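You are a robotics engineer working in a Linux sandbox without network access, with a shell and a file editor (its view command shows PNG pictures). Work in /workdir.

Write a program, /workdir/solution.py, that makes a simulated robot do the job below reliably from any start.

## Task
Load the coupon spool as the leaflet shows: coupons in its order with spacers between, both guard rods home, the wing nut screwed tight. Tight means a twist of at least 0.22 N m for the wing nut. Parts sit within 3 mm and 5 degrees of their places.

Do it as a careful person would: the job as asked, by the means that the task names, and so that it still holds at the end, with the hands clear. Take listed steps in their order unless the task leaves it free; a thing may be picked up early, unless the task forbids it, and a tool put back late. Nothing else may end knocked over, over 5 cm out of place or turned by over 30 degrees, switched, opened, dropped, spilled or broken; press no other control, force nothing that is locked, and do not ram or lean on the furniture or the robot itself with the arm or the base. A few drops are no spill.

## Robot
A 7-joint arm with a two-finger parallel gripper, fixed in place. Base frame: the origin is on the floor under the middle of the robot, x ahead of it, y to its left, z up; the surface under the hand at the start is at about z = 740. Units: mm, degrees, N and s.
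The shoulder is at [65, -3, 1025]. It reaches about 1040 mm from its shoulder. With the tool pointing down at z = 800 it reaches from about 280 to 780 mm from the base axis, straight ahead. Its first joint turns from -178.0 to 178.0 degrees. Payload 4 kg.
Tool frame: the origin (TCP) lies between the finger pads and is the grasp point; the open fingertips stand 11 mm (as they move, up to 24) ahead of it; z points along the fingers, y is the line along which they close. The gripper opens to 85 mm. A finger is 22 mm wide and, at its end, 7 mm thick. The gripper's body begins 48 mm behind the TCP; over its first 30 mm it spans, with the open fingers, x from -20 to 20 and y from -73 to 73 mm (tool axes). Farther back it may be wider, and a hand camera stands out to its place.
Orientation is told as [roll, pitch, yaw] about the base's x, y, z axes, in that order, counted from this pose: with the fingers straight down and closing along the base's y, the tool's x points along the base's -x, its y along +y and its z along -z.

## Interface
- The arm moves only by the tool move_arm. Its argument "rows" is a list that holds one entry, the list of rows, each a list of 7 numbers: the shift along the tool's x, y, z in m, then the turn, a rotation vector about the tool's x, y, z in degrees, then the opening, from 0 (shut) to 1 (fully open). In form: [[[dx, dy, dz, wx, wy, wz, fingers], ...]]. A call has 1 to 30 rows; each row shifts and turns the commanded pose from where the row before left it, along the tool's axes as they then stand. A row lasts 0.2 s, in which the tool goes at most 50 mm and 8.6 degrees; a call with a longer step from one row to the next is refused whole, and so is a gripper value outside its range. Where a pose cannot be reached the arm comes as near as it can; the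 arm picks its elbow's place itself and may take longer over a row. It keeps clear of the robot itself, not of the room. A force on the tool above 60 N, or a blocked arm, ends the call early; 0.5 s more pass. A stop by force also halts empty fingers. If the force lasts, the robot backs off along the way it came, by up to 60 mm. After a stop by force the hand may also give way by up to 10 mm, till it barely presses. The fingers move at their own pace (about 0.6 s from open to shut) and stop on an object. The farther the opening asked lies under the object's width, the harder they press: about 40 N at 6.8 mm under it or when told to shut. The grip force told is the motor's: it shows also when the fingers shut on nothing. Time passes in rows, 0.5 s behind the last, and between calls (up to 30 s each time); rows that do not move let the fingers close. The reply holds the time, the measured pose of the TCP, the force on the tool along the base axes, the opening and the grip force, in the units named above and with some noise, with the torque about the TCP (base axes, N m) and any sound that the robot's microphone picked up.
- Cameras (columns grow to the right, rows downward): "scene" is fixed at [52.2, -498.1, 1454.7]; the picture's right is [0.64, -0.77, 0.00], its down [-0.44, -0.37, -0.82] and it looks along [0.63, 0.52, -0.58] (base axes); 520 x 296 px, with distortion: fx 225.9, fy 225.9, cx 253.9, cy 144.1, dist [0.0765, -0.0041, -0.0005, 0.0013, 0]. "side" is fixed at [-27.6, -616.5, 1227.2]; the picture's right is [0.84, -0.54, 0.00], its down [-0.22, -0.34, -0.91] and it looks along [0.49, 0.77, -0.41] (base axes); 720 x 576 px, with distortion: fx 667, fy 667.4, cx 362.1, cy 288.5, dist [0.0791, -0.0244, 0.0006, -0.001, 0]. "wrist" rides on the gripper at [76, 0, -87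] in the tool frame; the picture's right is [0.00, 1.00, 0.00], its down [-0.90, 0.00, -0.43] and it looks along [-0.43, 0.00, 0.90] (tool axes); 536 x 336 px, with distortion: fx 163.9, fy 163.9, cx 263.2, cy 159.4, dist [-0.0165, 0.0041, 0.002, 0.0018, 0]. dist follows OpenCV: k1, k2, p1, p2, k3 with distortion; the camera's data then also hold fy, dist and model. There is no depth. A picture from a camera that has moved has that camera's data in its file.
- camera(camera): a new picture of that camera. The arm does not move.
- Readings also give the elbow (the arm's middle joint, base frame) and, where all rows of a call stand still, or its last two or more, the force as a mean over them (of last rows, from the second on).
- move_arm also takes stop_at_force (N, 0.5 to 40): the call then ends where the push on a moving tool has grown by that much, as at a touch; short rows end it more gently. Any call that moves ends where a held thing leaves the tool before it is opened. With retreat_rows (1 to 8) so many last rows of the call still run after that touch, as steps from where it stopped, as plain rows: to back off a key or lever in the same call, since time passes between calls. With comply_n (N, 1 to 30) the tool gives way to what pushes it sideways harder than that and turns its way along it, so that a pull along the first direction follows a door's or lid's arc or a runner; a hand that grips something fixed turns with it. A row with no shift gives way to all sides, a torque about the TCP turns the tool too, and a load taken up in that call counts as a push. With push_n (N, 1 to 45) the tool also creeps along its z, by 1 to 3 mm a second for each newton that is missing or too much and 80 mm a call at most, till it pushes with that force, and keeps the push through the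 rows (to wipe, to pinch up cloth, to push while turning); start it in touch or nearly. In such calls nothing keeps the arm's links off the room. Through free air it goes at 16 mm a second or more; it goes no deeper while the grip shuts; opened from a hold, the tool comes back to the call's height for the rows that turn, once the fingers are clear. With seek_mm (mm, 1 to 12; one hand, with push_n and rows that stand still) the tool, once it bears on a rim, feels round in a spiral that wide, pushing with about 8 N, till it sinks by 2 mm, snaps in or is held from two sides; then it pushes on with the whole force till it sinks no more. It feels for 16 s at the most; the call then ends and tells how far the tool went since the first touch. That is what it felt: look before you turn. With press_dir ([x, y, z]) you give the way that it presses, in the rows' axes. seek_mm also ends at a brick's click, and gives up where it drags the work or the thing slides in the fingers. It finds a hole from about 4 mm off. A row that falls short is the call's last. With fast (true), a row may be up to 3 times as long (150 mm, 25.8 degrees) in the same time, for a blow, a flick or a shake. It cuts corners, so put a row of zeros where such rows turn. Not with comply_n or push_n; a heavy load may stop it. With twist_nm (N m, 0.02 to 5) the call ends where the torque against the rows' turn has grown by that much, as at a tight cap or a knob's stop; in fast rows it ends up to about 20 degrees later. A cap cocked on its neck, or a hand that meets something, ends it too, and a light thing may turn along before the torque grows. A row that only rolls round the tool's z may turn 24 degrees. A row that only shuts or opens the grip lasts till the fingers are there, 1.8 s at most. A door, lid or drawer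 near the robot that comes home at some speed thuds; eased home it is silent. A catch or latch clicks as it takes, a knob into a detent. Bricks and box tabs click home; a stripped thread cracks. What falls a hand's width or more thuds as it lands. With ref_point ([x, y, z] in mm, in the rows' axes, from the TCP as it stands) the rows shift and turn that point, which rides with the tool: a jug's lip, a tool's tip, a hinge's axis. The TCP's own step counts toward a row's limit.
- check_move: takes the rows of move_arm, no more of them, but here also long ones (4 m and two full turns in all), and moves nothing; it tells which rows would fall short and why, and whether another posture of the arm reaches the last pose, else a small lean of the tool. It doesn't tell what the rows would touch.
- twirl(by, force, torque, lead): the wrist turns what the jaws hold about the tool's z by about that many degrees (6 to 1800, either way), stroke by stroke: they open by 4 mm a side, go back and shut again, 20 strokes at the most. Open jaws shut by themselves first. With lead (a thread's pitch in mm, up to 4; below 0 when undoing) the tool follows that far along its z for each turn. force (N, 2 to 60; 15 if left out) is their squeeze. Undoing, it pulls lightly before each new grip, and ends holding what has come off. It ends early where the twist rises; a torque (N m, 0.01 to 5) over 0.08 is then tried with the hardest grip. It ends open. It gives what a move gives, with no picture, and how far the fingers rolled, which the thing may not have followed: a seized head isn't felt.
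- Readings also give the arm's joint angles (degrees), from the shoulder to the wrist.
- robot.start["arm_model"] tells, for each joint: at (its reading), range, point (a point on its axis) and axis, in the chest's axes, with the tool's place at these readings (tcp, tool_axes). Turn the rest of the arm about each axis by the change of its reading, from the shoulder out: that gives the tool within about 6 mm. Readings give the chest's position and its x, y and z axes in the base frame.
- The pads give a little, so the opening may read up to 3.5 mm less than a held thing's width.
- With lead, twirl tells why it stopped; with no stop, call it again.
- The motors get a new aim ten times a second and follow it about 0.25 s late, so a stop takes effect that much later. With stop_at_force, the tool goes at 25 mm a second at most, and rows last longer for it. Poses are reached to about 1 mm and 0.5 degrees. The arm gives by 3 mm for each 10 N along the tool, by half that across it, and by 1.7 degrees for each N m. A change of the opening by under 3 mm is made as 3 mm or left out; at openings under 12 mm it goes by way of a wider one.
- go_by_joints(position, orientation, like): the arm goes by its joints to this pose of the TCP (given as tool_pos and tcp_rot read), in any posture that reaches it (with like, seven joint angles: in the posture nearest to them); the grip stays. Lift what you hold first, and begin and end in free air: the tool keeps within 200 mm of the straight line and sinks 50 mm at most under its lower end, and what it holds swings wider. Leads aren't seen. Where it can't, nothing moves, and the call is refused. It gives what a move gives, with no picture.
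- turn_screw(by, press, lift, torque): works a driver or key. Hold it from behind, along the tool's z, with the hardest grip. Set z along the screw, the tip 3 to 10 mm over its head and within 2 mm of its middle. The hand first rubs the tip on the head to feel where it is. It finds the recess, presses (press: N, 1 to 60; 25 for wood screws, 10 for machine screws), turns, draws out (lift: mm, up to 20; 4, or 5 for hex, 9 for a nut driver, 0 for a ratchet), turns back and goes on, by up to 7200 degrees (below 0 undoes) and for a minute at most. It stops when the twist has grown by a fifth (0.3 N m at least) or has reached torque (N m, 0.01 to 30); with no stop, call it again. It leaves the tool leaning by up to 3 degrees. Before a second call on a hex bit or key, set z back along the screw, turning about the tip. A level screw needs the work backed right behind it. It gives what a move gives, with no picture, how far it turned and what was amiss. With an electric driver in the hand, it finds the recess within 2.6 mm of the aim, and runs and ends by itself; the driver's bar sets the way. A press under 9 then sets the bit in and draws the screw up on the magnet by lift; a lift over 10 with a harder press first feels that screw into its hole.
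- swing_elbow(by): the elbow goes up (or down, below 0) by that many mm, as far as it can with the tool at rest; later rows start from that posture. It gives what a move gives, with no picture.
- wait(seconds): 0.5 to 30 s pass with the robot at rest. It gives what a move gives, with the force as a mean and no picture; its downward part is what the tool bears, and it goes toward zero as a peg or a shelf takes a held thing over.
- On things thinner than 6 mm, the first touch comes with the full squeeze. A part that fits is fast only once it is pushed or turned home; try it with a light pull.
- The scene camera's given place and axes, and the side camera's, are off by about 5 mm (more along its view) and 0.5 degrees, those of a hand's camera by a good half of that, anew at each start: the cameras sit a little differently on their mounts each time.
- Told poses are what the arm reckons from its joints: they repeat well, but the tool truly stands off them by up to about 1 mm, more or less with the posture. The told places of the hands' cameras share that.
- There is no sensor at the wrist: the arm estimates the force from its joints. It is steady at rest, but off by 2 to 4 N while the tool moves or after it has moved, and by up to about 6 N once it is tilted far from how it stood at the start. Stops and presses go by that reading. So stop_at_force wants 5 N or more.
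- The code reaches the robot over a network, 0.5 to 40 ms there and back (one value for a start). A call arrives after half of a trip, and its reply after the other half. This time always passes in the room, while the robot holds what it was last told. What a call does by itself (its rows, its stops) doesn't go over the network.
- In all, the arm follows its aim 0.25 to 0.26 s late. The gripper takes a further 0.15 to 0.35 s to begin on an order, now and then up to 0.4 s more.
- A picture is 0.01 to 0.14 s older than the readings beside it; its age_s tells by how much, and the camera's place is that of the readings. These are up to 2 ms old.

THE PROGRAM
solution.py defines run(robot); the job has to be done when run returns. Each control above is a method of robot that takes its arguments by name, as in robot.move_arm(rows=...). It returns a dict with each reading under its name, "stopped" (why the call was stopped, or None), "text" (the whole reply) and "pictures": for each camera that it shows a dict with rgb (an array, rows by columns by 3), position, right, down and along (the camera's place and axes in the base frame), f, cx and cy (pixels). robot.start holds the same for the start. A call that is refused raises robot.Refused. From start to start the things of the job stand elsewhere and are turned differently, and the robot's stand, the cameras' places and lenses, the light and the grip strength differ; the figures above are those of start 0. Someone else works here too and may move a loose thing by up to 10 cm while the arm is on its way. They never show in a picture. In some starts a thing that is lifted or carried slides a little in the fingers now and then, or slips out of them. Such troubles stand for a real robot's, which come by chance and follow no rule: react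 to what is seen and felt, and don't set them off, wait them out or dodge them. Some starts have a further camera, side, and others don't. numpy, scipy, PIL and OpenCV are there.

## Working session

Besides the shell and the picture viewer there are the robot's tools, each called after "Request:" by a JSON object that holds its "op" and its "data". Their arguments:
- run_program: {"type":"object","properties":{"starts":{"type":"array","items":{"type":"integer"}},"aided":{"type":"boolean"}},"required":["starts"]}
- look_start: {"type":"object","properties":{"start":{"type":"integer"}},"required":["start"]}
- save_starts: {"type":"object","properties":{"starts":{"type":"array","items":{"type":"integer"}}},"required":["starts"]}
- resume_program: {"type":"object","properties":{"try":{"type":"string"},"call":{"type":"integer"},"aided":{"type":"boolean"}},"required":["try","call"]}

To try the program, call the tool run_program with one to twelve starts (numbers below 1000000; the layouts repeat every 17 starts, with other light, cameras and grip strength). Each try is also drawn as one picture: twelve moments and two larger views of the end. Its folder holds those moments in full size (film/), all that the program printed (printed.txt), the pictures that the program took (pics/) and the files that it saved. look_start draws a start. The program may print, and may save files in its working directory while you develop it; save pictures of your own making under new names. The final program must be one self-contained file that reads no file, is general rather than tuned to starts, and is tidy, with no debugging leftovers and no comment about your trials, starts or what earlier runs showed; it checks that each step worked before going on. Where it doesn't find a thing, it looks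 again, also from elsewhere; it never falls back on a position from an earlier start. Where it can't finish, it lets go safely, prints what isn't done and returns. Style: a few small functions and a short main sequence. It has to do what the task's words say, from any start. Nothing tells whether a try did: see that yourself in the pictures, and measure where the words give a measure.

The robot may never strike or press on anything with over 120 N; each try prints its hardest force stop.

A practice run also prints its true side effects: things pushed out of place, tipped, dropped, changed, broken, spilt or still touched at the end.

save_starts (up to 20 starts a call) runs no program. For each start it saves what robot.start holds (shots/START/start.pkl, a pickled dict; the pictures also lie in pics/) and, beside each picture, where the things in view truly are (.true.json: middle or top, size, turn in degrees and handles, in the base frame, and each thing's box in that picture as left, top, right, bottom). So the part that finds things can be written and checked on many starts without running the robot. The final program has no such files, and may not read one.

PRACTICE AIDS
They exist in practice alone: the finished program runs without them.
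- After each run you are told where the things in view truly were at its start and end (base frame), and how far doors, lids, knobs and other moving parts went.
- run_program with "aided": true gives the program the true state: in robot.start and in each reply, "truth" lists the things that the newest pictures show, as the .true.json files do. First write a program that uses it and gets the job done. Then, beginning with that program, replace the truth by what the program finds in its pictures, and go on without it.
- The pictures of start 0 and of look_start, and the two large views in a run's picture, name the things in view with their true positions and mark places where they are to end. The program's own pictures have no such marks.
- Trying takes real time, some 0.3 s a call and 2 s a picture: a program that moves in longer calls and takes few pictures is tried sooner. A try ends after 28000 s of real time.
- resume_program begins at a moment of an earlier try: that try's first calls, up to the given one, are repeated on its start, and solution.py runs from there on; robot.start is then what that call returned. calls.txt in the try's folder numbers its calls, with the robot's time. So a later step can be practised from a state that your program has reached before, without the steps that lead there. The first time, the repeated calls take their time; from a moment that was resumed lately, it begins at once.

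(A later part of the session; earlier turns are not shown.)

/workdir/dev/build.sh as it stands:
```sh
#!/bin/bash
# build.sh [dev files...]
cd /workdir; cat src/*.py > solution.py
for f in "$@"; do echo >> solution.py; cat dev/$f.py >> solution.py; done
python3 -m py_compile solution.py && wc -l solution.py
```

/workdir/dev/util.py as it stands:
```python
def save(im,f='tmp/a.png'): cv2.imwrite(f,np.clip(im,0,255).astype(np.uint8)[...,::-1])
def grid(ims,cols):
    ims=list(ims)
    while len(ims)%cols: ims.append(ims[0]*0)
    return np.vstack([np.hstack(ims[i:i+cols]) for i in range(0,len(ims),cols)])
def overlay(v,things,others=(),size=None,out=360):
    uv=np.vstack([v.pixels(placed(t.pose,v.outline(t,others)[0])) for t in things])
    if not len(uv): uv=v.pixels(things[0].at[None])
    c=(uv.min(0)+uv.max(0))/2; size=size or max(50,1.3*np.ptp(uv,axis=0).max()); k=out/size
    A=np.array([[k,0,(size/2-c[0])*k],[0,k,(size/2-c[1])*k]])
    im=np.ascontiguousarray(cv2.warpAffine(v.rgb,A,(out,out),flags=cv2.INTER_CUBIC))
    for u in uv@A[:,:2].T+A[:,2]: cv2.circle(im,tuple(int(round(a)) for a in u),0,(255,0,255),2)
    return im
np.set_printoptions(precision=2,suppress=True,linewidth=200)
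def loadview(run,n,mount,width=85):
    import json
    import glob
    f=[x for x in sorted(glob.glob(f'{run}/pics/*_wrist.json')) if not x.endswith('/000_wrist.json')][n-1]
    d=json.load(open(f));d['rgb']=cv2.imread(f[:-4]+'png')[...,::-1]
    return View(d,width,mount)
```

```bash
cd /workdir && cat src/d_map.py src/e_plan.py
```

```text
# ---------------------------------------------------------------- finding things on the bench

MAP_STEP = 2.5
MAP_CELLS = np.mgrid[-100:920:MAP_STEP, -480:900:MAP_STEP].transpose(1, 2, 0)
TO_TINTS = np.array([[0.4, 0.4, 0.4], [3, -3, 0], [1.5, 1.5, -3]], np.float32).T / 3     # light, red, yellow
PALETTE = [("bench", -0.02, 0, 0), ("grey", -0.05, 0.16, -0.04), ("white", 0.12, 0.16, -0.03),
           ("black", -0.22, 0.16, -0.04), ("red", -0.12, 1.15, 0.55), ("orange", -0.04, 0.6, 0.7),
           ("yellow", -0.16, 0.22, 0.33), ("yellow", 0.06, 0.3, 0.68), ("green", -0.02, -0.4, 0.08)]


def top_view(views, height):
    """The median tints at this height, as seen from above, less the bench's own."""
    points, layers = np.dstack([MAP_CELLS, np.full(MAP_CELLS.shape[:2], height)]), []
    for view in views:
        tints, hand = np.log(view.rgb + 12) @ TO_TINTS, np.zeros(view.rgb.shape[:2], np.uint8)
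        for body in ([placed(view.tool, s.points) for s in hand_solids(view.width)[:7]]
                     + [points_of(t.kind.solids, t.pose) for t in view.load]):
            cv2.fillConvexPoly(hand, cv2.convexHull(view.pixels(body).astype(np.int32)), 1)
        tints[cv2.dilate(hand, np.ones((9, 9))) > 0] = np.nan
        layer = cv2.remap(tints, view.pixels(points).astype(np.float32), None, cv2.INTER_LINEAR,
                          borderValue=[np.nan] * 3)
        rays = points - view.camera[:3, 3]
        layer[norm(rays[..., :2], axis=2) > -1.4 * rays[..., 2]] = np.nan
        layers.append(layer)
    layers = np.sort(layers, 0)
    count = np.isfinite(layers).sum(0, keepdims=True)
    tints = sum(np.take_along_axis(layers, k, 0)[0] for k in ((count - 1).clip(0) // 2, count // 2)) / 2
    seen = tints[count[0, ..., 0] > 0]
    return tints - np.median(seen[seen[:, 1] < np.percentile(seen[:, 1], 30)], 0)


def colour_map(views, clutter):
    """A mask for each colour on the bench top, seen from above; "any" is all but the bare bench."""
    tints = top_view(views, BENCH + 15)
    unlike = [norm(tints - np.float32(tint), axis=2) for _, *tint in PALETTE]
    masks = {entry[0]: np.zeros(tints.shape[:2], bool) for entry in PALETTE}
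    for (colour, *_), here in zip(PALETTE, unlike == np.min(unlike, 0)):
        masks[colour] |= here
    bare = cv2.erode(np.uint8(masks["bench"]), np.ones((5, 5)))
    outline = max(cv2.findContours(bare, cv2.RETR_EXTERNAL, cv2.CHAIN_APPROX_SIMPLE)[0], key=cv2.contourArea)
    top = (cv2.fillConvexPoly(bare * 0, cv2.convexHull(outline), 1) > 0) & np.isfinite(tints[..., 0])
    masks["any"] = ~masks["bench"]
    masks["bulky"] = grown(~grown(masks["bench"], 20), 20)
    return {colour: mask & top & (clutter is None or ~clutter) for colour, mask in masks.items()}


def grown(mask, margin):
    return cv2.dilate(np.uint8(mask), np.ones((int(2 * margin / MAP_STEP) + 1,) * 2)) > 0


def footprints(things, margin):
    """The cells that the things cover."""
    mask = np.zeros(MAP_CELLS.shape[:2], np.uint8)
    for thing in things:
        corners = (points_of(thing.kind.solids, thing.pose)[:, :2] - MAP_CELLS[0, 0]) / MAP_STEP
        cv2.fillConvexPoly(mask, cv2.convexHull(corners[:, ::-1].round().astype(np.int32)), 1)
    return grown(mask, margin)


def likely_spots(inside, outside, size):
    """The six poses, with their merits, at which an outline of this size best parts the two masks."""
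    offsets = around(MAP_STEP * (norm(size) // (2 * MAP_STEP) + 6), MAP_STEP)
    cells, half, merits = np.dstack(np.meshgrid(offsets, offsets, 0, indexing="ij")), np.divide(size, 2), []
    for angle in range(0, 180 if len(size) == 2 else 1, 5):
        spots = np.abs(placed(pose(turn=-angle * UP), cells)[..., :2])
        beyond = (spots - half).max(2) if len(size) == 2 else norm(spots, axis=2) - half
        merits.append(sum(cv2.filter2D(np.float32(mask), -1, band / band.sum(), borderType=cv2.BORDER_CONSTANT)
                          for mask, band in ((inside, np.abs(beyond + 5) < 4), (outside, np.abs(beyond - 7) < 4))) - 1)
    merit, angles = np.max(merits, 0), 5 * np.argmax(merits, 0)
    for _ in range(6):
        cell = np.unravel_index(merit.argmax(), merit.shape)
        spot = pose((*MAP_CELLS[cell], BENCH), angles[cell] * UP)
        yield spot if spot[:3, 1] @ spot[:3, 3] > 0 else spot @ pose(turn=180 * UP), merit[cell]
        merit[norm(MAP_CELLS - MAP_CELLS[cell], axis=2) < 20] = -1


def best_views(views, thing, others):
    """The three views that show most of the thing's outline."""
    return sorted(views, key=lambda view: -view.outline(thing, others)[2].sum())[:3]


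def candidates(name, masks, found):
    """Where to look for a thing: where its colour shows; white things also all over the base and the stack."""
    kind, bases = KINDS[name], [t for t in found if t.name == "base"]
    taken = [t for t in found if t.at[2] < BENCH + PEG + 4 and not (kind.holds and t.name in ("board", "base"))]
    plate = footprints(bases, 8) & masks["white"]
    ground = masks["bench"] | masks["grey"] | plate if kind.holds else masks["bench"]
    yield from likely_spots(masks[kind.colour] & ~plate & ~footprints(taken, 4),
                            ~masks[kind.colour] if name in LEAFLET_ORDER else ground, kind.size)
    for base, x, y in product(bases if kind.colour == "white" else [], around(72, 18), around(36, 18)):
        yield base.pose @ pose((x, y, 0)), 0.2
    stack = [t for t in found if t.kind.thick and t.at[2] > BENCH + COLLAR - 2]
    for top, way in product(stack[-1:] if name == "spacer" else [], ANY_WAY[::3]):
        yield top.pose @ pose(turn=way * UP) @ pose((18, 0, top.kind.thick)), 0.2


def clashes(thing, others):
    return any(gap_between(thing.kind.solids, thing.pose, t) < -3.5 for t in others if t.name != "leaflet")


def find_one(name, views, masks, found):
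    """The likeliest thing of this name that is not among those found, or None."""
    for holder, side in product([t for t in found if t.name == "holder" and name == "rod"], (-1, 1)):
        rod = Thing(name, holder.pose @ pose(np.multiply(HOLDER_SLOT, (side, 1, 1))))
        if all(norm(t.at - rod.at) > 20 for t in found) and locate(rod, best_views(views, rod, found), found, 6) > 0.5:
            return rod
    kind = KINDS[name]
    best, least = None, 0.68 if kind.holds else 0.42
    for spot, merit in candidates(name, masks, found):
        if merit < 0.15:
            continue
        guesses = resting_poses(Thing(name, spot), found)
        thing = Thing(name, guesses[0])
        support = locate(thing, best_views(views, thing, found), found, 9, guesses)
        if support + merit / 2 > least and (not kind.holds or support > 0.4 and not clashes(thing, found)):
            best, least = thing, support + merit / 2
        if least > 0.92:
            break
    return best


def find_things(views, masks, names, known=()):
    """Small things are looked for after large ones, and black ones last, when the shadows are accounted for."""
    found = list(known)
    for name in sorted(names, key=lambda name: (KINDS[name].colour == "black", name == "spacer")):
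        found += filter(None, [find_one(name, views, masks, found)])
    return found[len(known):]

# ---------------------------------------------------------------- planning

# A hold taken in one way and at one lean, with so much spare opening and the hand shifted aside along the pads.
Grip = namedtuple("Grip", "hold way lean spare aside", defaults=(0, 16, 0))
DETOUR = 400        # the cost of a grip after which the part must be laid down and taken again


class Cell:
    """The arm, and what is known about the things around it."""

    def __init__(self, robot):
        self.arm, self.mount = Arm(robot), np.zeros(6)
        self.loose = []         # on the bench, the spool base among them
        self.fitted = {}        # on the spool, each with its pose on the base
        self.held = None        # in the hand, with its pose in the tool's axes
        self.grip = None        # how it is held
        self.origin = None      # where it was picked up
        self.clutter = None     # map cells that hold what is no part of the job
        self.free = []          # spots of bare bench
        self.failed = []        # poses of the tool at which something went wrong

    @property
    def things(self):
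        return self.loose + list(self.fitted)

    @property
    def base(self):
        return self.named("base")[0]

    def named(self, *names):
        return [t for t in self.things if t.name in names]

    def look(self):
        picture = self.arm.robot.camera(camera="wrist")["pictures"]["wrist"]
        return View(picture, self.arm.width, self.mount, self.held)


def clearance(tool, opening, things):
    """The least room between the hand at this pose and the things or the bench."""
    hand = hand_solids(int(opening))
    gaps = [gap_between(hand, tool, t) for t in things if norm((t.at - tool[:3, 3])[:2]) < 420]
    return min(gaps + [points_of(hand[2:3] + hand[5:], tool)[:, 2].min() - BENCH])


def crowding(tools, opening, things):
    """A cost for the hand coming close to things at these poses."""
    room = min(clearance(tool, opening, things) for tool in tools)
    return 3 * max(0, 12 - room) if room > 1.5 else np.inf


def strain(cell, tool, rise):
    """A cost for how awkward the pose is for the arm, which must also reach rise above it."""
    _, _, _, spin, _, lean, _ = to_polar(tool)
    if lean < -42 or not reachable(tool) or not reachable(raised(tool, rise)):
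        return np.inf
    failures = sum(norm((tool - failed)[:2, 3]) < 60 and norm(numbers(inv(failed) @ tool)[3:]) < 20
                   for failed in cell.failed)
    swivel = max(0, abs(wrist_joints(tool)[0]) - 70)
    return max(lean, -1.3 * lean) + lean ** 2 / 70 + abs(spin) / 20 + swivel / 2 + 20 * failures


def cheapest(options, rough, extra):
    """The least sum of two costs, and its option. extra is worked out only where it can matter."""
    least, best = np.inf, None
    for cost, option in sorted(((rough(option), option) for option in options), key=lambda pair: pair[0]):
        if cost < least:
            cost += extra(option)
        if cost < least:
            least, best = cost, option
    return least, best


def seat(cell, name):
    """Where the next part of this name belongs on the base, and from how far above that it goes on."""
    if name == "rod":
        foot = np.array([ROD_HOLE * (-1) ** sum(t.name == "rod" for t in cell.fitted), 0, PLATE])
        mouth = placed(cell.fitted[cell.named("bar")[0]], (foot[0], 0, KINDS["bar"].thick))
        return pose(mouth, np.degrees(np.cross(UP, mouth - foot) / norm(mouth - foot))), SHAFT
    level = NUT_START if name == "nut" else COLLAR + sum(t.kind.thick for t in cell.fitted)
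    return pose(level * UP), POST - level


def place_pose(cell, load, turn, depth):
    """The tool's pose that has the load, turned about its axis, this deep on the post or in the bar."""
    place, entry = seat(cell, load.name)
    return cell.base.pose @ place @ pose((entry - depth) * UP, turn * UP) @ inv(load.pose)


def plan_place(cell, load, grip):
    """The cost of the easiest way to put the load on, and the turn that it then has."""
    depth = SHAFT - 14 if load.name == "rod" else 11
    return cheapest(ALONG if load.name == "bar" else ANY_WAY,
                    lambda turn: strain(cell, place_pose(cell, load, turn, depth), depth + 25),
                    lambda turn: crowding([place_pose(cell, load, turn, depth)], grip.hold.width + 10,
                                          cell.named("base", "holder", "leaflet") + list(cell.fitted)[-3:]))


def righting_cost(load):
    """A cost for how far from upright the hand can stand the load; it settles by itself from there."""
    cosine = (hand_pose((0, 0, 0), 0, RIGHTING) @ load.pose)[2, 2]
    tilt = np.degrees(np.arccos(np.clip(abs(cosine) if load.name == "spacer" else cosine, -1, 1)))
    return 2 * tilt if tilt < 36 and load.name in ("spacer", "nut") else np.inf


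def plan_set_down(cell):
    """The tool's pose that stands the held part up on a free spot, or else lays it ready for a better grip."""
    def tools_for(option):
        tool = pose((*option[:2], 0), option[2] * UP) @ leaning
        part = Thing(load.name, tool @ load.pose)
        turn, lean = (180, 56) if load.name == "rod" else (0, -32)
        return [tool] + [hand_pose(part.middle + 10 * UP, bearing(part.pose[:3, 2]) + turn, lean)] * (not stands)

    def extra(option):
        tools = tools_for(option)
        room = min(gap_between(load.kind.solids, tools[0] @ load.pose, t) for t in cell.things)
        return np.inf if room < 20 else max(0, 70 - room) + crowding(
            [raised(tool, height) for tool in tools for height in (0, 60)], cell.grip.hold.width + 12, cell.things)

    load, stands = cell.held, righting_cost(cell.held) < np.inf
    leans = [RIGHTING] if stands else sorted(range(-32, 57, 8), key=abs)
    leaning = min((hand_pose((0, 0, 0), 0, lean) for lean in leans),
                  key=lambda tool: round(abs((tool @ load.pose)[2, 2] - (not load.kind.lying)), 1))
    leaning = raised(leaning, BENCH + 2 - lowest_point(cell, leaning))
    spots = sorted(cell.free, key=lambda spot: norm(spot - cell.base.at[:2]))[:60]
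    _, best = cheapest([(*spot, heading) for spot in spots for heading in ANY_WAY],
                       lambda option: sum(strain(cell, tool, CLEAR) for tool in tools_for(option)), extra)
    if not best:
        raise Trouble(f"there is no room to set the {load.name} down")
    return tools_for(best)[0]


def closing_line(thing, grip):
    return (thing.pose @ grip.hold.frame @ pose(turn=grip.way * UP))[:3, 0]


def grip_pose(cell, thing, grip):
    """The tool's pose for this grip, with the fingertips clear of what the thing rests on."""
    middle, sin = (thing.pose @ grip.hold.frame)[:3, 3], np.sin(np.radians(grip.lean))
    depth = min(grip.hold.depth, middle[2] - floor_under(middle, cell.loose) - 1.2)
    aside = 11 * sin * abs(sin) + grip.aside    # a lean brings the thing towards the pads' lower corner
    ahead = (depth - 11 * abs(sin) + aside * sin) / np.sqrt(1 - sin ** 2)
    tool = hand_pose(middle, bearing(closing_line(thing, grip)) + 90, grip.lean)
    return tool @ pose((aside, 0, ahead - fingertips(grip.hold.width)))


def sidestep(cell, thing):
    """The shortest free shift that brings a thing out from under the parts on the spool."""
    roof = footprints([t for t in cell.fitted if t.at[2] > thing.middle[2]], 5)
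    others = [t for t in cell.things if t is not thing]
    for far, way in product(range(0, 150, 7), ANY_WAY):
        shift = placed(pose(turn=way * UP), (far, 0, min(far, 4)))
        steps = [Thing(thing.name, pose(share * shift) @ thing.pose) for share in np.linspace(1, 0, far // 7 + 2)[:-1]]
        if not (roof & footprints(steps[:1], 0)).any() and not (far and any(clashes(t, others) for t in steps)):
            return pose(shift)
    raise Trouble(f"the {thing.name} is caught under the spool")


def held_as(thing, tool):
    return Thing(thing.name, inv(tool) @ thing.pose)


def regrip_cost(thing, load, grip):
    """A cost for how the load lies in the hand; DETOUR if it must be laid down and taken again.

    A rod goes on if it is held by its head, with the shaft ahead and where the camera sees it.
    """
    if load.name == "rod":
        slope = np.degrees(np.arctan2(-load.pose[0, 2], -load.pose[2, 2]))
        return abs(slope) if grip.hold is load.kind.holds[0] and -19 < slope < 41 else DETOUR
    return 0 if thing.upright else min(righting_cost(load), DETOUR)


def goes_on(thing, load, grip):
    """Whether the thing can go on the spool without being set down first."""
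    return (thing.upright or thing.name == "rod") and regrip_cost(thing, load, grip) < DETOUR


def plan_grip(cell, thing):
    """The easiest grip by which the thing can be picked up, and if possible put on as it is then held."""
    def rough(grip):
        slant, tool = np.degrees(abs(closing_line(thing, grip)[2])), grip_pose(cell, thing, grip)
        unusual = 20 * np.log2(1 + [h is grip.hold for h in thing.kind.holds].index(True))
        return np.inf if slant > 31 else (strain(cell, tool, LIFT) + slant + unusual + 2 * (16 - grip.spare)
                                          + 4 * abs(grip.aside) + regrip_cost(thing, held_as(thing, tool), grip))

    def extra(grip):
        tool, opening = grip_pose(cell, thing, grip), grip.hold.width + grip.spare
        load, top = held_as(thing, tool), in_reach(raised(shift @ tool, CLEAR))
        cost = crowding([raised(tool, 3), raised(tool, 16), raised(tool, 32)], opening, others)
        if cost == np.inf or not reachable(top):
            return np.inf
        way_out = line(raised(shift @ tool, LIFT), top, 60)[:-1]
        if min(gap_between(thing.kind.solids, p @ load.pose, t) for p in way_out for t in others) < 5:
            return np.inf
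        cost += crowding([raised(shift @ tool, 3)] + way_out, opening, others) + norm((top - tool)[:2, 3]) / 3
        return cost + (min(plan_place(cell, load, grip)[0], DETOUR) if goes_on(thing, load, grip) else 0)

    shift, others = sidestep(cell, thing), [t for t in cell.things if t is not thing]
    for spares, asides in (([16], [0]), ([16, 7], [0, -5, 5])):
        _, grip = cheapest([Grip(hold, *choice) for hold in thing.kind.holds
                            for choice in product(hold.ways, range(-40, 65, 8), spares, asides)], rough, extra)
        if grip:
            return grip
    raise Trouble(f"there is no way to grip the {thing.name}")


def lowest_point(cell, tool):
    """How low the hand and its load hang at this pose."""
    points = [points_of(hand_solids(int(cell.arm.opening)), tool)]
    points += [points_of(cell.held.kind.solids, tool @ cell.held.pose)] if cell.held else []
    return np.vstack(points)[:, 2].min()


def overhead(cell, tool, extra=0):
    """The pose above this one at which hand and load pass over post and rods."""
    return in_reach(raised(tool, max(0, BENCH + CLEAR + extra - lowest_point(cell, tool))))


def travel(cell, target):
    """Goes up, across and down to target, higher where the leaflet is in the way."""
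    arm = cell.arm
    arc = [arm.aim] + arm.arc(overhead(cell, arm.aim), overhead(cell, target))
    for extra in (0, 50, 100):
        across = [overhead(cell, tool, extra) for tool in arc]
        if all(clearance(tool, arm.opening, cell.named("leaflet")) > 15 for tool in across[1:-2]):
            break
    marks = [arm.aim] + across + [target]
    arm.move([tool for a, b in zip(marks, marks[1:]) for tool in line(a, b, 45)[:-1]] + [target])
```

```bash
cd /workdir && cat src/f_steps.py
```

```text
# ---------------------------------------------------------------- looking round

def view_from(cell, tool):
    travel(cell, in_reach(tool))
    cell.arm.unwind()
    return cell.look()


def above(point, height, spin=0):
    return hand_pose((point[0], point[1], BENCH + height), bearing(point - SHOULDER) + spin)


def find_fixtures(cell, views, masks):
    """Finds base, board, holder and leaflet. The base's ends are alike, so it keeps the way it faced."""
    found = find_things(views, masks, FIXTURES)
    if not found or found[0].name != "base":
        raise Trouble("the spool base was not found")
    if cell.loose and found[0].pose[:3, 0] @ cell.base.pose[:3, 0] < 0:
        found[0].pose = found[0].pose @ pose(turn=180 * UP)
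    cell.loose = found
    follow_base(cell)


def calibrate(cell, views, close):
    """Finds how the wrist camera really sits, from the survey and close views of the base."""
    marks = cell.named("base", "board") + find_things(views, colour_map(views, None), ["bar"], cell.things)
    fit(marks, views + close, marks + cell.named("leaflet"), spans=(6, 4, 3, 2, 1.5, 1.5, 1.5), calibrate=True)
    find_fixtures(cell, views, colour_map(views, None))


def survey(cell, attempt):
    """Looks over the whole bench, each time from somewhat elsewhere, and finds what is still loose."""
    shift, first = -(7 * attempt % 16), cell.clutter is None
    cell.arm.opening = cell.arm.opening if cell.held else 85
    views = [view_from(cell, from_polar(out, azimuth + shift, BENCH + 320, 0, 0, 20, 0))
             for out, azimuths in ((200, (95, 55, 15, -25)), (440, (-20, 5, 30, 55, 80))) for azimuth in azimuths]
    find_fixtures(cell, views, colour_map(views, cell.clutter))
    close = [view_from(cell, overhead(cell, above(cell.base.at, CLEAR + 15, spin + shift))) for spin in (110, 0, -110)]
    if first:
        calibrate(cell, views, close)
    masks = colour_map(views, cell.clutter)
    cell.loose += find_things(views + close, masks, STEPS[len(cell.fitted) + bool(cell.held):], cell.things)
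    cell.free = MAP_CELLS[::24, ::24][~grown(~(masks["bench"] | masks["any"]), 70)[::24, ::24]]
    if first:
        complete = len(cell.loose) == len(FIXTURES + STEPS)
        cell.clutter = grown(masks["any"] & ~footprints(cell.loose, 30), 8) & complete


def follow_base(cell):
    for thing, place in cell.fitted.items():
        thing.pose = cell.base.pose @ place


def shows(cell, thing, view):
    return view.outline(thing, cell.things)[2].sum() > 80


def remeasure(cell, thing, views, reach, guesses, swing=None):
    """Measures a thing near its pose, and from the guesses if that fits poorly. Returns the quality."""
    others, trial = [t for t in cell.things if t is not thing], Thing(thing.name, thing.pose)
    support = locate(thing, views, others, reach, swing=swing)
    better = support < 0.7 and guesses and locate(trial, views, others, reach + 2, guesses)
    if better and better > support + 0.08:
        thing.pose, support = trial.pose, better
    return support


def measure_part(cell, part, views, reach):
    """Measures a loose part in the last view. One that fell may rest otherwise than it seemed, or aslant."""
    others = [t for t in cell.things if t is not part]
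    if remeasure(cell, part, views[-1:], reach, resting_poses(part, others)) < 0.42:
        fit([part], views, others, np.array([8, 8, 8, 15, 15, 8]), (8, 6, 4, 3, 2, 1.5, 1.5))
        if quality(part, views[-1:], others) < 0.7:
            raise Trouble(f"the {part.name} is not where it was")


def check_surroundings(cell, view):
    """Makes sure that the tall things near the hand still stand where they stood."""
    for tall in cell.named("base", "holder"):
        if norm((tall.at - view.tool[:3, 3])[:2]) < 280 and shows(cell, tall, view):
            if locate(Thing(tall.name, tall.pose), [view], [t for t in cell.things if t is not tall], 5) < 0.4:
                raise Trouble(f"the {tall.name} is not where it was")


def measure_spool(cell, views, reach, swing=None):
    """Measures the base, and the top bar once it is on; a knock may have turned that round the post."""
    bars = [t for t in cell.fitted if t.name == "bar"]
    if (not bars or shows(cell, cell.base, views[-1])) and remeasure(cell, cell.base, views, reach, [], swing) < 0.42:
        raise Trouble("the base is not where it was")
    follow_base(cell)
    for bar in bars:
        if remeasure(cell, bar, views, 4, every_turn(cell.base.pose @ pose(cell.fitted[bar][2, 3] * UP), 3)) < 0.42:
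            raise Trouble("the top bar is not where it was")
        cell.fitted[bar] = inv(cell.base.pose) @ bar.pose


def measure_load(cell, view):
    """Measures where the held part is in the hand; it may have slid down or swung."""
    load, start = view.load[0], view.load[0].pose
    for ranges in ({"x": around(1, 0.5), "ry": around(2, 0.5)}, {"z": around(8, 0.5) - 4, "ry": around(20, 1)}):
        load.pose = start
        search(load, [view], [], heading_of(view.tool), y=around(1, 0.5), **ranges)
        fit([load], [view], [], np.array([0.8, 0.8, 1.5, 2, 2, 2]), (2, 1.5, 1.5, 1.5))
        if quality(load, [view], []) > 0.6:
            cell.held.pose = inv(view.tool) @ load.pose
            return True
    return False


# ---------------------------------------------------------------- handling parts

def approach(cell, thing):
    """Brings the open hand to just over the thing, measuring it on the way down. Returns the grip."""
    def as_planned():
        return norm(numbers(inv(planned) @ thing.pose)[3:]) < 12

    for _ in range(3):
        grip, planned = plan_grip(cell, thing), thing.pose
        cell.arm.opening = min(85, grip.hold.width + 40)
        views = [view_from(cell, overhead(cell, grip_pose(cell, thing, grip)))]
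        measure_part(cell, thing, views, 7)
        check_surroundings(cell, views[0])
        if as_planned():
            cell.arm.opening = grip.hold.width + grip.spare
            cell.arm.slide(raised(grip_pose(cell, thing, grip), 32))
            measure_part(cell, thing, views + [cell.look()], 3)
        if as_planned():
            return grip
    raise Trouble(f"it is unclear how the {thing.name} lies")


def pick(cell, thing):
    arm, grip = cell.arm, approach(cell, thing)
    tool, width, shift = grip_pose(cell, thing, grip), grip.hold.width, sidestep(cell, thing)
    arm.slide(raised(tool, 28))
    if arm.feel(tool) > 2.5:
        raise Trouble(f"the fingers met something beside the {thing.name}")
    arm.set_opening(width - 8)
    if abs(arm.width - width) > 3.6:
        arm.set_opening(width + grip.spare)
        raise Trouble(f"the {thing.name} was not gripped squarely")
    cell.loose.remove(thing)
    cell.held, cell.grip, cell.origin = held_as(thing, arm.tool), grip, shift @ thing.pose
    arm.move(line(arm.aim, shift @ arm.aim, 8) + line(shift @ arm.aim, raised(shift @ arm.aim, LIFT), 12))


def let_go(cell):
    cell.arm.set_opening(cell.grip.hold.width + 12)
    cell.held = None
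    cell.arm.slide(raised(cell.arm.aim, 30), 15)


def set_down(cell, tool):
    """Lowers the held part to this pose of the tool, or till it touches, and lets go."""
    travel(cell, raised(tool, LIFT))
    cell.arm.feel(tool)
    let_go(cell)


def put_back(cell):
    set_down(cell, cell.origin @ inv(cell.held.pose))


def rearrange(cell):
    """Stands the held part up, or lays it so that it is easier to take. Returns it as it then rests."""
    tool, part = plan_set_down(cell), cell.held
    set_down(cell, tool)
    part.pose = tool @ part.pose
    if abs(part.pose[2, 2]) > 0.7:
        part.pose = pose((*part.middle[:2], BENCH), bearing(part.pose[:3, 0]) * UP)
    cell.loose.append(part)
    return part


def fetch(cell, name):
    """Picks up the part of this name that is nearest to the spool, so that it can go on."""
    parts = [t for t in cell.loose if t.name == name]
    if not parts:
        raise Trouble(f"the {name} was not found")
    part = min(parts, key=lambda t: norm(t.at - cell.base.at))
    for _ in range(4):
        pick(cell, part)
        if goes_on(part, cell.held, cell.grip) and plan_place(cell, cell.held, cell.grip)[0] < np.inf:
            return
        part = rearrange(cell)
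    raise Trouble(f"the {name} cannot be brought upright")


def beside(cell, tool):
    """A pose near this one at which the camera sees the held part against the bare bench."""
    tip = cell.held.pose @ pose(-SHAFT * UP * (cell.held.name == "rod"))

    def backdrop(pose_):
        eye, point = (pose_ @ CAMERA_ON_TOOL)[:3, 3], (pose_ @ tip)[:3, 3]
        spot = point + (point - eye) * (point[2] - BENCH) / max(eye[2] - point[2], 20)
        sight = np.linspace(point, spot, 8)[3:]
        return min(s.gap(placed(inv(t.pose), sight)) for t in cell.things for s in t.kind.solids)

    shifts = [pose(turn=way * UP)[:3, 0] * far for far in (50, 75) for way in ANY_WAY[::2]]
    return max((in_reach(pose(shift) @ tool) for shift in shifts), key=lambda p: min(backdrop(p), 25))


def line_up(cell, offset):
    """Brings the held part to just above its post or hole, measuring both. Returns its turn, or None."""
    arm, (_, turn) = cell.arm, plan_place(cell, cell.held, cell.grip)
    if turn is None:
        return None
    first = view_from(cell, beside(cell, overhead(cell, place_pose(cell, cell.held, turn, -22))))
    measure_spool(cell, [first], 8)
    if not measure_load(cell, first):
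        return None
    cell.held.pose = pose((*offset, 0)) @ cell.held.pose
    arm.move(line(arm.aim, place_pose(cell, cell.held, turn, -22)))
    arm.slide(place_pose(cell, cell.held, turn, -8), 10)
    measure_spool(cell, [first, cell.look()], 2)
    arm.slide(place_pose(cell, cell.held, turn, -5))
    return turn


def lower(cell, turn):
    """Lowers the held part as far as the hand can follow it. Backs out if it sticks."""
    arm, start, depth = cell.arm, cell.arm.aim, 10
    near, entry = [cell.base] + list(cell.fitted)[-3:], seat(cell, cell.held.name)[1]
    while depth + 2 <= entry and min(clearance(place_pose(cell, cell.held, turn, depth + 1), opening, near)
                                     for opening in (cell.grip.hold.width, cell.grip.hold.width + 12)) > 2:
        depth += 1
    if arm.feel(place_pose(cell, cell.held, turn, depth), 8) < 4:
        return True
    arm.slide(start, 12)
    return False


def confirm(cell, name):
    """Looks whether the part sits in its place, and if so counts it as fitted."""
    cell.arm.opening = 85
    for spin in (0, 90):
        view = view_from(cell, above((cell.base.pose @ seat(cell, name)[0])[:3, 3], CLEAR + 15, spin))
        measure_spool(cell, [view], 5)
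        covered = list(cell.fitted)[-1:] if name in (*LEAFLET_ORDER, "bar") else []
        least = max([0.5] + [locate(Thing(t.name, t.pose), [view], cell.things[:-1], 1.5) for t in covered])
        place = cell.base.pose @ seat(cell, name)[0]
        part, guesses = Thing(name, place), every_turn(place, 3) if name in ("bar", "nut") else []
        if locate(part, [view], cell.things, 1.5, guesses) > least and norm(part.at - place[:3, 3]) < 2.6:
            cell.fitted[part] = inv(cell.base.pose) @ part.pose
            return True
    return False


def straighten_rod(cell):
    """A rod that fell into the top bar may stand beside its hole in the base; two pinches set it upright."""
    proud = cell.base.pose @ seat(cell, "rod")[0] @ pose(12 * UP)
    if locate(Thing("rod", proud), [cell.look()], cell.things, 6) < 0.5:
        return False
    for ways in (ALONG, ACROSS):
        straddle(cell, Thing("rod", proud), ways)
        cell.arm.set_opening(13)
        cell.arm.set_opening(30)
    if not confirm(cell, "rod"):
        raise Trouble("the rod does not drop into the base")
    return True


def fit_part(cell, name, again):
    """One step of the leaflet: fetches the part and puts it on, feeling round a little if it sticks."""
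    if not cell.held:
        if again and (confirm(cell, name) or name == "rod" and straighten_rod(cell)):
            return
        if name in ("rod", "nut") and abs(bar_lead(cell)) > 4:
            turn_bar(cell, 0)
        fetch(cell, name)
    for offset in ((0, 0), (1.3, 0), (-1.3, 0), (0, 1.3), (0, -1.3)):
        turn = line_up(cell, offset)
        if turn is None:
            break
        if lower(cell, turn):
            let_go(cell)
            if not confirm(cell, name):
                raise Trouble(f"the {name} is not seen in its place")
            return
    put_back(cell)
    raise Trouble(f"the {name} would not go on")


# ---------------------------------------------------------------- the wing nut

def measure_nut(cell, nut):
    """Measures spool and nut. Returns the pose for gripping its hub, wound up for a stroke."""
    view = cell.look()
    measure_spool(cell, [view], 4, 20)
    if locate(nut, [view], cell.things, 1, every_turn(nut.pose, 6)) < 0.4:
        raise Trouble("the nut is not seen on the post")
    nut.pose[:2, 3] = cell.base.at[:2]
    cell.fitted[nut] = inv(cell.base.pose) @ nut.pose
    tools = [grip_pose(cell, nut, Grip(nut.kind.holds[0], way)) for way in ACROSS]
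    return min(tools, key=lambda tool: abs(to_polar(tool)[3] - 50))


def straddle(cell, thing, ways):
    """Lowers the open fingers round a part on the spool, closing in the easiest of these ways."""
    tools = [grip_pose(cell, thing, Grip(thing.kind.holds[0], way, lean)) for way in ways for lean in around(24, 8)]
    descend(cell, min(tools, key=lambda tool: strain(cell, tool, LIFT)))


def descend(cell, tool):
    cell.arm.opening = 54
    travel(cell, raised(tool, 30))
    if cell.arm.feel(tool) > 2.5:
        raise Trouble("the fingers met something on the spool")


def bar_lead(cell):
    return bearing(cell.fitted[cell.named("bar")[0]][:3, 0])


def turn_bar(cell, lead):
    """Pushes one end of the top bar round the post with one finger, till it stands at this angle to the base."""
    arm, bar, turn = cell.arm, cell.named("bar")[0], lead - bar_lead(cell)
    end = min((bar.pose @ pose(turn=way * UP) @ pose((ROD_HOLE, 0, 0)) for way in ALONG),
              key=lambda frame: abs(norm((frame[:3, 3] - SHOULDER)[:2]) - 480))
    straddle(cell, Thing("bar", end), ACROSS)
    start, play = arm.aim, pose(end[:3, 1] * np.sign(turn) * (arm.width - bar.kind.size[1]) / 2)

    def swung(share):
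        return bar.pose @ pose(turn=share * turn * UP) @ inv(bar.pose)

    arm.move(line(start, play @ start, 2) + sampled(lambda share: swung(share) @ play @ start, 2))
    arm.slide(swung(1) @ start, 5)
    cell.fitted[bar] = cell.fitted[bar] @ pose(turn=turn * UP)
    follow_base(cell)


def stroke(cell, nut, bar):
    """Turns the gripped nut as far as the wrist goes, or till the bar lags. True once it is tight.

    It is also tight when it takes the whole spool round with it, which needs more twist still.
    """
    arm, facing, lag = cell.arm, bearing(cell.base.pose[:3, 0]), min(bar_lead(cell) - 1, -1.3)
    for _ in range(int((to_polar(arm.aim)[3] + 110) / 15)):
        arm.follow(line(arm.aim, arm.aim @ pose(turn=15 * UP)))
        gap = (cell.fitted[nut] - cell.fitted[bar])[2, 3] - bar.kind.thick
        cell.fitted[nut] = cell.fitted[nut] @ pose(-min(gap, PITCH * 15 / 360) * UP, -15 * UP)
        if gap < 1.6 or arm.reading["wrist_torque"][2] > TIGHT / 2:
            if arm.twist() > TIGHT:
                return True
            measure_spool(cell, [cell.look()], 4, 20)
            if wrap(facing - bearing(cell.base.pose[:3, 0])) > 3:
                return True
            if bar_lead(cell) < lag:
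                break
    return False


def tighten(cell, name, again):
    """Screws the nut down by its hub, half a turn at a time, and with feeling once it nears the bar."""
    arm, nut, bar = cell.arm, cell.named(name)[0], cell.named("bar")[0]
    travel(cell, above(cell.base.at, CLEAR + 15))
    descend(cell, measure_nut(cell, nut))
    for _ in range(30):
        tool = measure_nut(cell, nut)
        if not -1 < bar_lead(cell) < BAR_LEAD + 2:
            turn_bar(cell, BAR_LEAD)
            descend(cell, tool)
            tool = measure_nut(cell, nut)
        arm.move(arm.arc(arm.aim, tool))
        arm.set_opening(10)
        tight = arm.width < 24 and stroke(cell, nut, bar)
        arm.set_opening(54)
        if tight:
            return
    raise Trouble("the nut does not come tight")


# ---------------------------------------------------------------- the job

def persist(cell, step, name):
    """Does a step; after any trouble it looks over the bench and tries again."""
    for attempt in range(8):
        try:
            if attempt or cell.clutter is None:
                survey(cell, attempt)
            return step(cell, name, attempt > 0)
        except (Trouble, cell.arm.robot.Refused) as trouble:
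            print(f"Trouble with the {name}: {trouble}")
            cell.failed.append(cell.arm.aim)
            if cell.held and cell.arm.width < cell.grip.hold.width - 4:
                cell.held = None
            if not cell.held and cell.arm.width < 30:
                cell.arm.set_opening(30)
    raise Trouble(f"the {name} could not be done")


def withdraw(cell):
    """Puts back what the hand may still hold, and takes the hand clear."""
    try:
        if cell.held:
            put_back(cell)
        cell.arm.slide(overhead(cell, cell.arm.aim, 60))
    except (Trouble, cell.arm.robot.Refused) as trouble:
        print(f"The hand could not withdraw: {trouble}")


def run(robot):
    cell = Cell(robot)
    try:
        for name in STEPS:
            persist(cell, fit_part, name)
        persist(cell, tighten, "nut")
        print("The spool is loaded and its nut is tight.")
    except Trouble as trouble:
        print(f"Not done: {', '.join(STEPS[len(cell.fitted):] + ['tightening'])}; {trouble}.")
    withdraw(cell)
```

```bash
cd /workdir; ls dev; cat dev/hook_log.py dev/hook_drop.py dev/st.py dev/main_resume.py dev/sum.sh; ls runs | tail -30
```

```text
base0.py
build.sh
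conf.py
data.py
drops.py
fit_nut.py
hook_drop.py
hook_log.py
hook_truth.py
last.sh
lk.py
load.py
main1.py
main2.py
main3.py
main4.py
main5.py
main6.py
main_resume.py
mk_layouts.py
mont.py
pics.py
show.py
show2.py
show3.py
st.py
stat.py
sub.py
sum.sh
t1.py
t2.py
t3.py
t4.py
t5.py
test_base.py
test_confirm.py
test_find.py
test_fit.py
test_nut.py
test_plan.py
test_plan2.py
test_plan3.py
test_rod.py
tw.py
util.py
v0.py
v1.py
import pickle,time,os,traceback
exec(open('/workdir/dev/util.py').read())
_TILES=[];_N=[0];_CALLS=[0];_LOG=open('log.txt','w');_QUIET=[0];_PICS=[];_TRUTH=[None];_CELL=[None]
def log(*a): print(f'[{_CALLS[0]}]',*a,file=_LOG,flush=True)
_print=print
def print(*a,**k):
    if 'file' not in k: log('PRINT',*a)
    _print(*a,**k)
def _err(thing):
    if not _TRUTH[0]: return ''
    c=[t for t in _TRUTH[0] if (t['name'].split()[0] if t['name'].endswith('coupon') else t['name'].split()[-1])==thing.name]
    if not c: return 'no truth'
    pts=np.vstack([s.points for s in thing.kind.solids]); mid=placed(thing.pose,(pts.min(0)+pts.max(0))/2)
    t=min(c,key=lambda t:norm(np.array(t['centre'])-mid))
    return f"err {mid-t['centre']} true tilt {t['tilt']} yaw {t['yaw']}"
_quality=quality
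def quality(thing,views,others):
    q=_quality(thing,views,others)
    if not _QUIET[0]:
        im=overlay(views[-1],[thing],others,out=240); cv2.putText(im,f'{_CALLS[0]} {thing.name} {q:.2f}',(3,14),0,.45,(255,255,0),1); _TILES.append(im)
        log(f'  q {thing.name} {q:.2f} at',thing.at,'tilt %.1f yaw %.1f'%(np.degrees(np.arccos(thing.pose[2,2].clip(-1,1))),bearing(thing.pose[:3,0])),_err(thing),'HELD' if thing in views[-1].load else '')
    return q
_find_things=find_things
def find_things(views,masks,names,known=()):
    _QUIET[0]+=1
    try: F=_find_things(views,masks,names,known)
    finally: _QUIET[0]-=1
    log('found',' '.join(f'{t.name}{t.at.round().astype(int).tolist()}{"" if t.upright else "L"}' for t in F),'MISSING' if len(F)<len(names) else '')
    return F
def _traced(name):
    f=globals()[name]
    def g(cell,*a):
        _CELL[0]=cell
        if name in('fit_part','tighten'): save_state(cell,f'{_CALLS[0]}')
        log('>',name,*[getattr(x,'name',x) for x in a if not isinstance(x,(list,np.ndarray,View))])
        r=f(cell,*a)
        if r is not None and not isinstance(r,np.ndarray): log('<',name,(r.hold.width,r.hold.frame[:3,3],*r[1:]) if isinstance(r,Grip) else r)
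        return r
    globals()[name]=g
for _n in 'straighten_rod nudge survey pick rearrange turn_bar put_back line_up lower confirm fit_part tighten stroke plan_grip let_go'.split():
    if _n in globals(): _traced(_n)
class Counted:
    def __init__(s,r): s._r=r; s.start=r.start
    def __getattr__(s,k):
        f=getattr(s._r,k)
        if k=='Refused': return f
        def g(**a):
            r=f(**a); _CALLS[0]+=1
            if k=='camera':
                _TRUTH[0]=r.get('truth'); c=_CELL[0]
                p=r['pictures']['wrist']
                _PICS.append(dict(call=_CALLS[0],pic={**p,'rgb':cv2.imencode('.png',p['rgb'])[1]},width=c and c.arm.width,truth=_TRUTH[0],held=c and c.held and (c.held.name,c.held.pose.copy()),things=c and [(t.name,t.pose.copy()) for t in c.things],mount=c and c.mount.copy()))
            elif k=='wait': log('    wait T',r['wrist_torque'],'F',r['wrist_force'])
            elif k!='check_move':
                if k=='swing_elbow' and 0: return r
                log('    mv',len(a['rows'][0]) if 'rows' in a else k,{x:y for x,y in a.items() if x!='rows'} or '',r['tool_pos'],r['tcp_rot'],'F',r['wrist_force'],'T',r['wrist_torque'][2],'w',r['width'],r['grip_force'],'j',np.round(r['joint angles']).astype(int).tolist(),'t',r['time'],('STOP '+r['stopped']) if r['stopped'] else '')
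                if 'sound' in r['text'] or 'hear' in r['text']: log('  TEXT',[l for l in r['text'].split('\n') if 'sound' in l or 'hear' in l])
            return r
        return g
def save_state(cell,tag):
    a=cell.arm; T=lambda t:(t.name,t.pose)
    pickle.dump(dict(mount=cell.mount,aim=a.aim,opening=a.opening,calls=_CALLS[0],loose=[T(t) for t in cell.loose],fitted=[(t.name,p) for t,p in cell.fitted.items()],held=cell.held and T(cell.held),grip=cell.held and ([h is cell.grip.hold for h in cell.held.kind.holds].index(True),*cell.grip[1:]),origin=cell.origin,free=cell.free,clutter=None if cell.clutter is None else np.packbits(cell.clutter),reading={k:v for k,v in a.reading.items() if k not in('pictures','truth')}),open(f'state_{tag}.pkl','wb'))
def load_state(robot,f):
    d=pickle.load(open(f,'rb')); robot.start={**d['reading'],**robot.start}; cell=Cell(robot); a=cell.arm
    cell.mount[:]=d['mount'];a.aim=d['aim'];a.opening=d['opening'];_CALLS[0]=d['calls']
    cell.loose=[Thing(n,p) for n,p in d['loose']];cell.fitted={Thing(n,p):p for n,p in d['fitted']};follow_base(cell)
    cell.held=d['held'] and Thing(*d['held']); cell.grip=d['grip'] and Grip(cell.held.kind.holds[d['grip'][0]],*d['grip'][1:]); cell.origin=d['origin']; cell.free=d.get('free',[])
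    cell.clutter=None if d['clutter'] is None else np.unpackbits(d['clutter'])[:MAP_CELLS[...,0].size].reshape(MAP_CELLS.shape[:2])>0
    return cell
def verdict(robot):
    T=robot.camera(camera='wrist').get('truth')
    if not T: return
    B=[t for t in T if t['name']=='spool base']
    if not B: return log('VERDICT no base')
    b=B[0]; F=inv(pose((*b['centre'][:2],0),b['yaw']*UP)); on=[]
    for t in T:
        p=placed(F,t['centre'])
        if t is not b and norm(p[:2])<75 and p[2]>760: on.append((p[2],t['name'].split()[0][:3] if 'coupon' in t['name'] else t['name'].split()[-1][:3],p,t))
    out=[]
    for z,n,p,t in sorted(on,key=lambda o:(o[1]=='rod',o[0])):
        off=norm(p[:2]-(np.sign(p[0])*60*(n=='rod'),0))
        out.append(f'{n}{z:.0f}'+(f'/{off:.1f}' if off>1.7 or n=='rod' else '')+(f't{t["tilt"]}' if t['tilt']>1 else '')+(f'y{wrap(t["yaw"]-b["yaw"],180):.0f}' if n=='bar' else ''))
    log('VERDICT',' '.join(out),'base',b['centre'],b['yaw'])
_run=run
def run(robot):
    try: robot=Counted(robot); _run(robot); verdict(robot)
    except Exception: log(traceback.format_exc()); raise
    finally:
        for i in range(0,len(_TILES),40): cv2.imwrite(f'tiles{i//40}.jpg',np.clip(grid(_TILES[i:i+40],8),0,255).astype(np.uint8)[...,::-1])
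        pickle.dump(_PICS,open('pics.pkl','wb'))
# stages a drop near the spool in some carries (test of recovery only)
import random
DROP={'dist':0,'rng':None}
HAZARD=globals().get('HAZARD',{})
_fp=fit_part
def fit_part(cell,name,again):
    if DROP['rng'] is None: DROP['rng']=random.Random(str(cell.arm.robot.start['tool_pos'])+str(cell.mount)+str(globals().get('SEED',0)))
    if not again:
        R=DROP['rng']; DROP['dist']=R.uniform(15,140) if R.random()<HAZARD.get(name,1 if name in('bar','rod','nut') else .3) else 0
    r=_fp(cell,name,again)
    log('DONE',name,'again' if again else ''); return r
_follow=Arm.follow
def follow(self,path,**o):
    cell=_CELL[0]
    if cell and cell.held and DROP['dist'] and len(path)>1 and self.opening<cell.grip.hold.width:
        near=[k for k,p in enumerate(path) if norm(((p@cell.held.pose)[:3,3]-cell.base.at)[:2])<DROP['dist'] and p[2,3]>BENCH+140]
        if near:
            k=near[0]; DROP['dist']=0; w=cell.grip.hold.width+8
            if k>28: _follow(self,path[:k-5],**o); path=path[k-5:]; k=5
            rows,passed=self.rows(path[:k+1])
            for r in rows[0][max(0,k-1):]: r[6]=w/85
            self.reading,self.aim=self.robot.move_arm(rows=rows,**o),passed[-1]
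            self.opening=w; self.reading=self.robot.wait(seconds=1)
            log('PRINT DROP',cell.held.name,'at',self.tool[:3,3].round(),'from base',(self.tool[:2,3]-cell.base.at[:2]).round()); cell.held=None
            raise Trouble('staged')
    return _follow(self,path,**o)
Arm.follow=follow
STATE='/workdir/runs/031_start67/state_495.pkl'; AGAIN=1
def run(robot):
    robot=Counted(robot)
    try:
        cell=load_state(robot,STATE)
        once=[globals().get('AGAIN',0)]
        def step(c,n,again):
            if once[0]: once[0]=0; raise Trouble('resumed')
            return fit_part(c,n,again)
        try:
            for name in STEPS[len(cell.fitted):]: persist(cell,step,name)
            persist(cell,tighten,'nut')
        except Trouble as t: print('Not done',t)
        withdraw(cell); verdict(robot)
    except Exception: log(traceback.format_exc()); raise
    finally:
        for i in range(0,len(_TILES),40): cv2.imwrite(f'tiles{i//40}.jpg',np.clip(grid(_TILES[i:i+40],8),0,255).astype(np.uint8)[...,::-1])
        pickle.dump(_PICS,open('pics.pkl','wb'))
#!/bin/bash
for r in "$@"; do echo "== $r $(grep -c . $r/calls.txt) calls; lastT $(grep 'wait T' $r/log.txt | tail -1 | sed 's/.*T \[//; s/\].*//' | awk '{print $3}') adv $(grep -c '> turn_bar' $r/log.txt)"; grep -E 'PRINT|VERDICT|Traceback|Error|TEXT|MISSING' $r/log.txt | sed 's/found .* MISSING/MISSING/' | cut -c1-220; done
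022_start0
022_start1
022_start3
022_start4
023_start42
023_start43
023_start48
023_start49
024_start43
025_start43
026_start0
027_start0
028_start51
028_start52
028_start53
028_start54
028_start55
028_start56
028_start57
028_start58
029_start53
030_start61
030_start62
030_start63
030_start64
031_start65
031_start66
031_start67
031_start68
032_start67
```

```bash
cd /workdir && cp -r src src_ctx5 && dev/build.sh hook_log
```

```text
1415 solution.py
```

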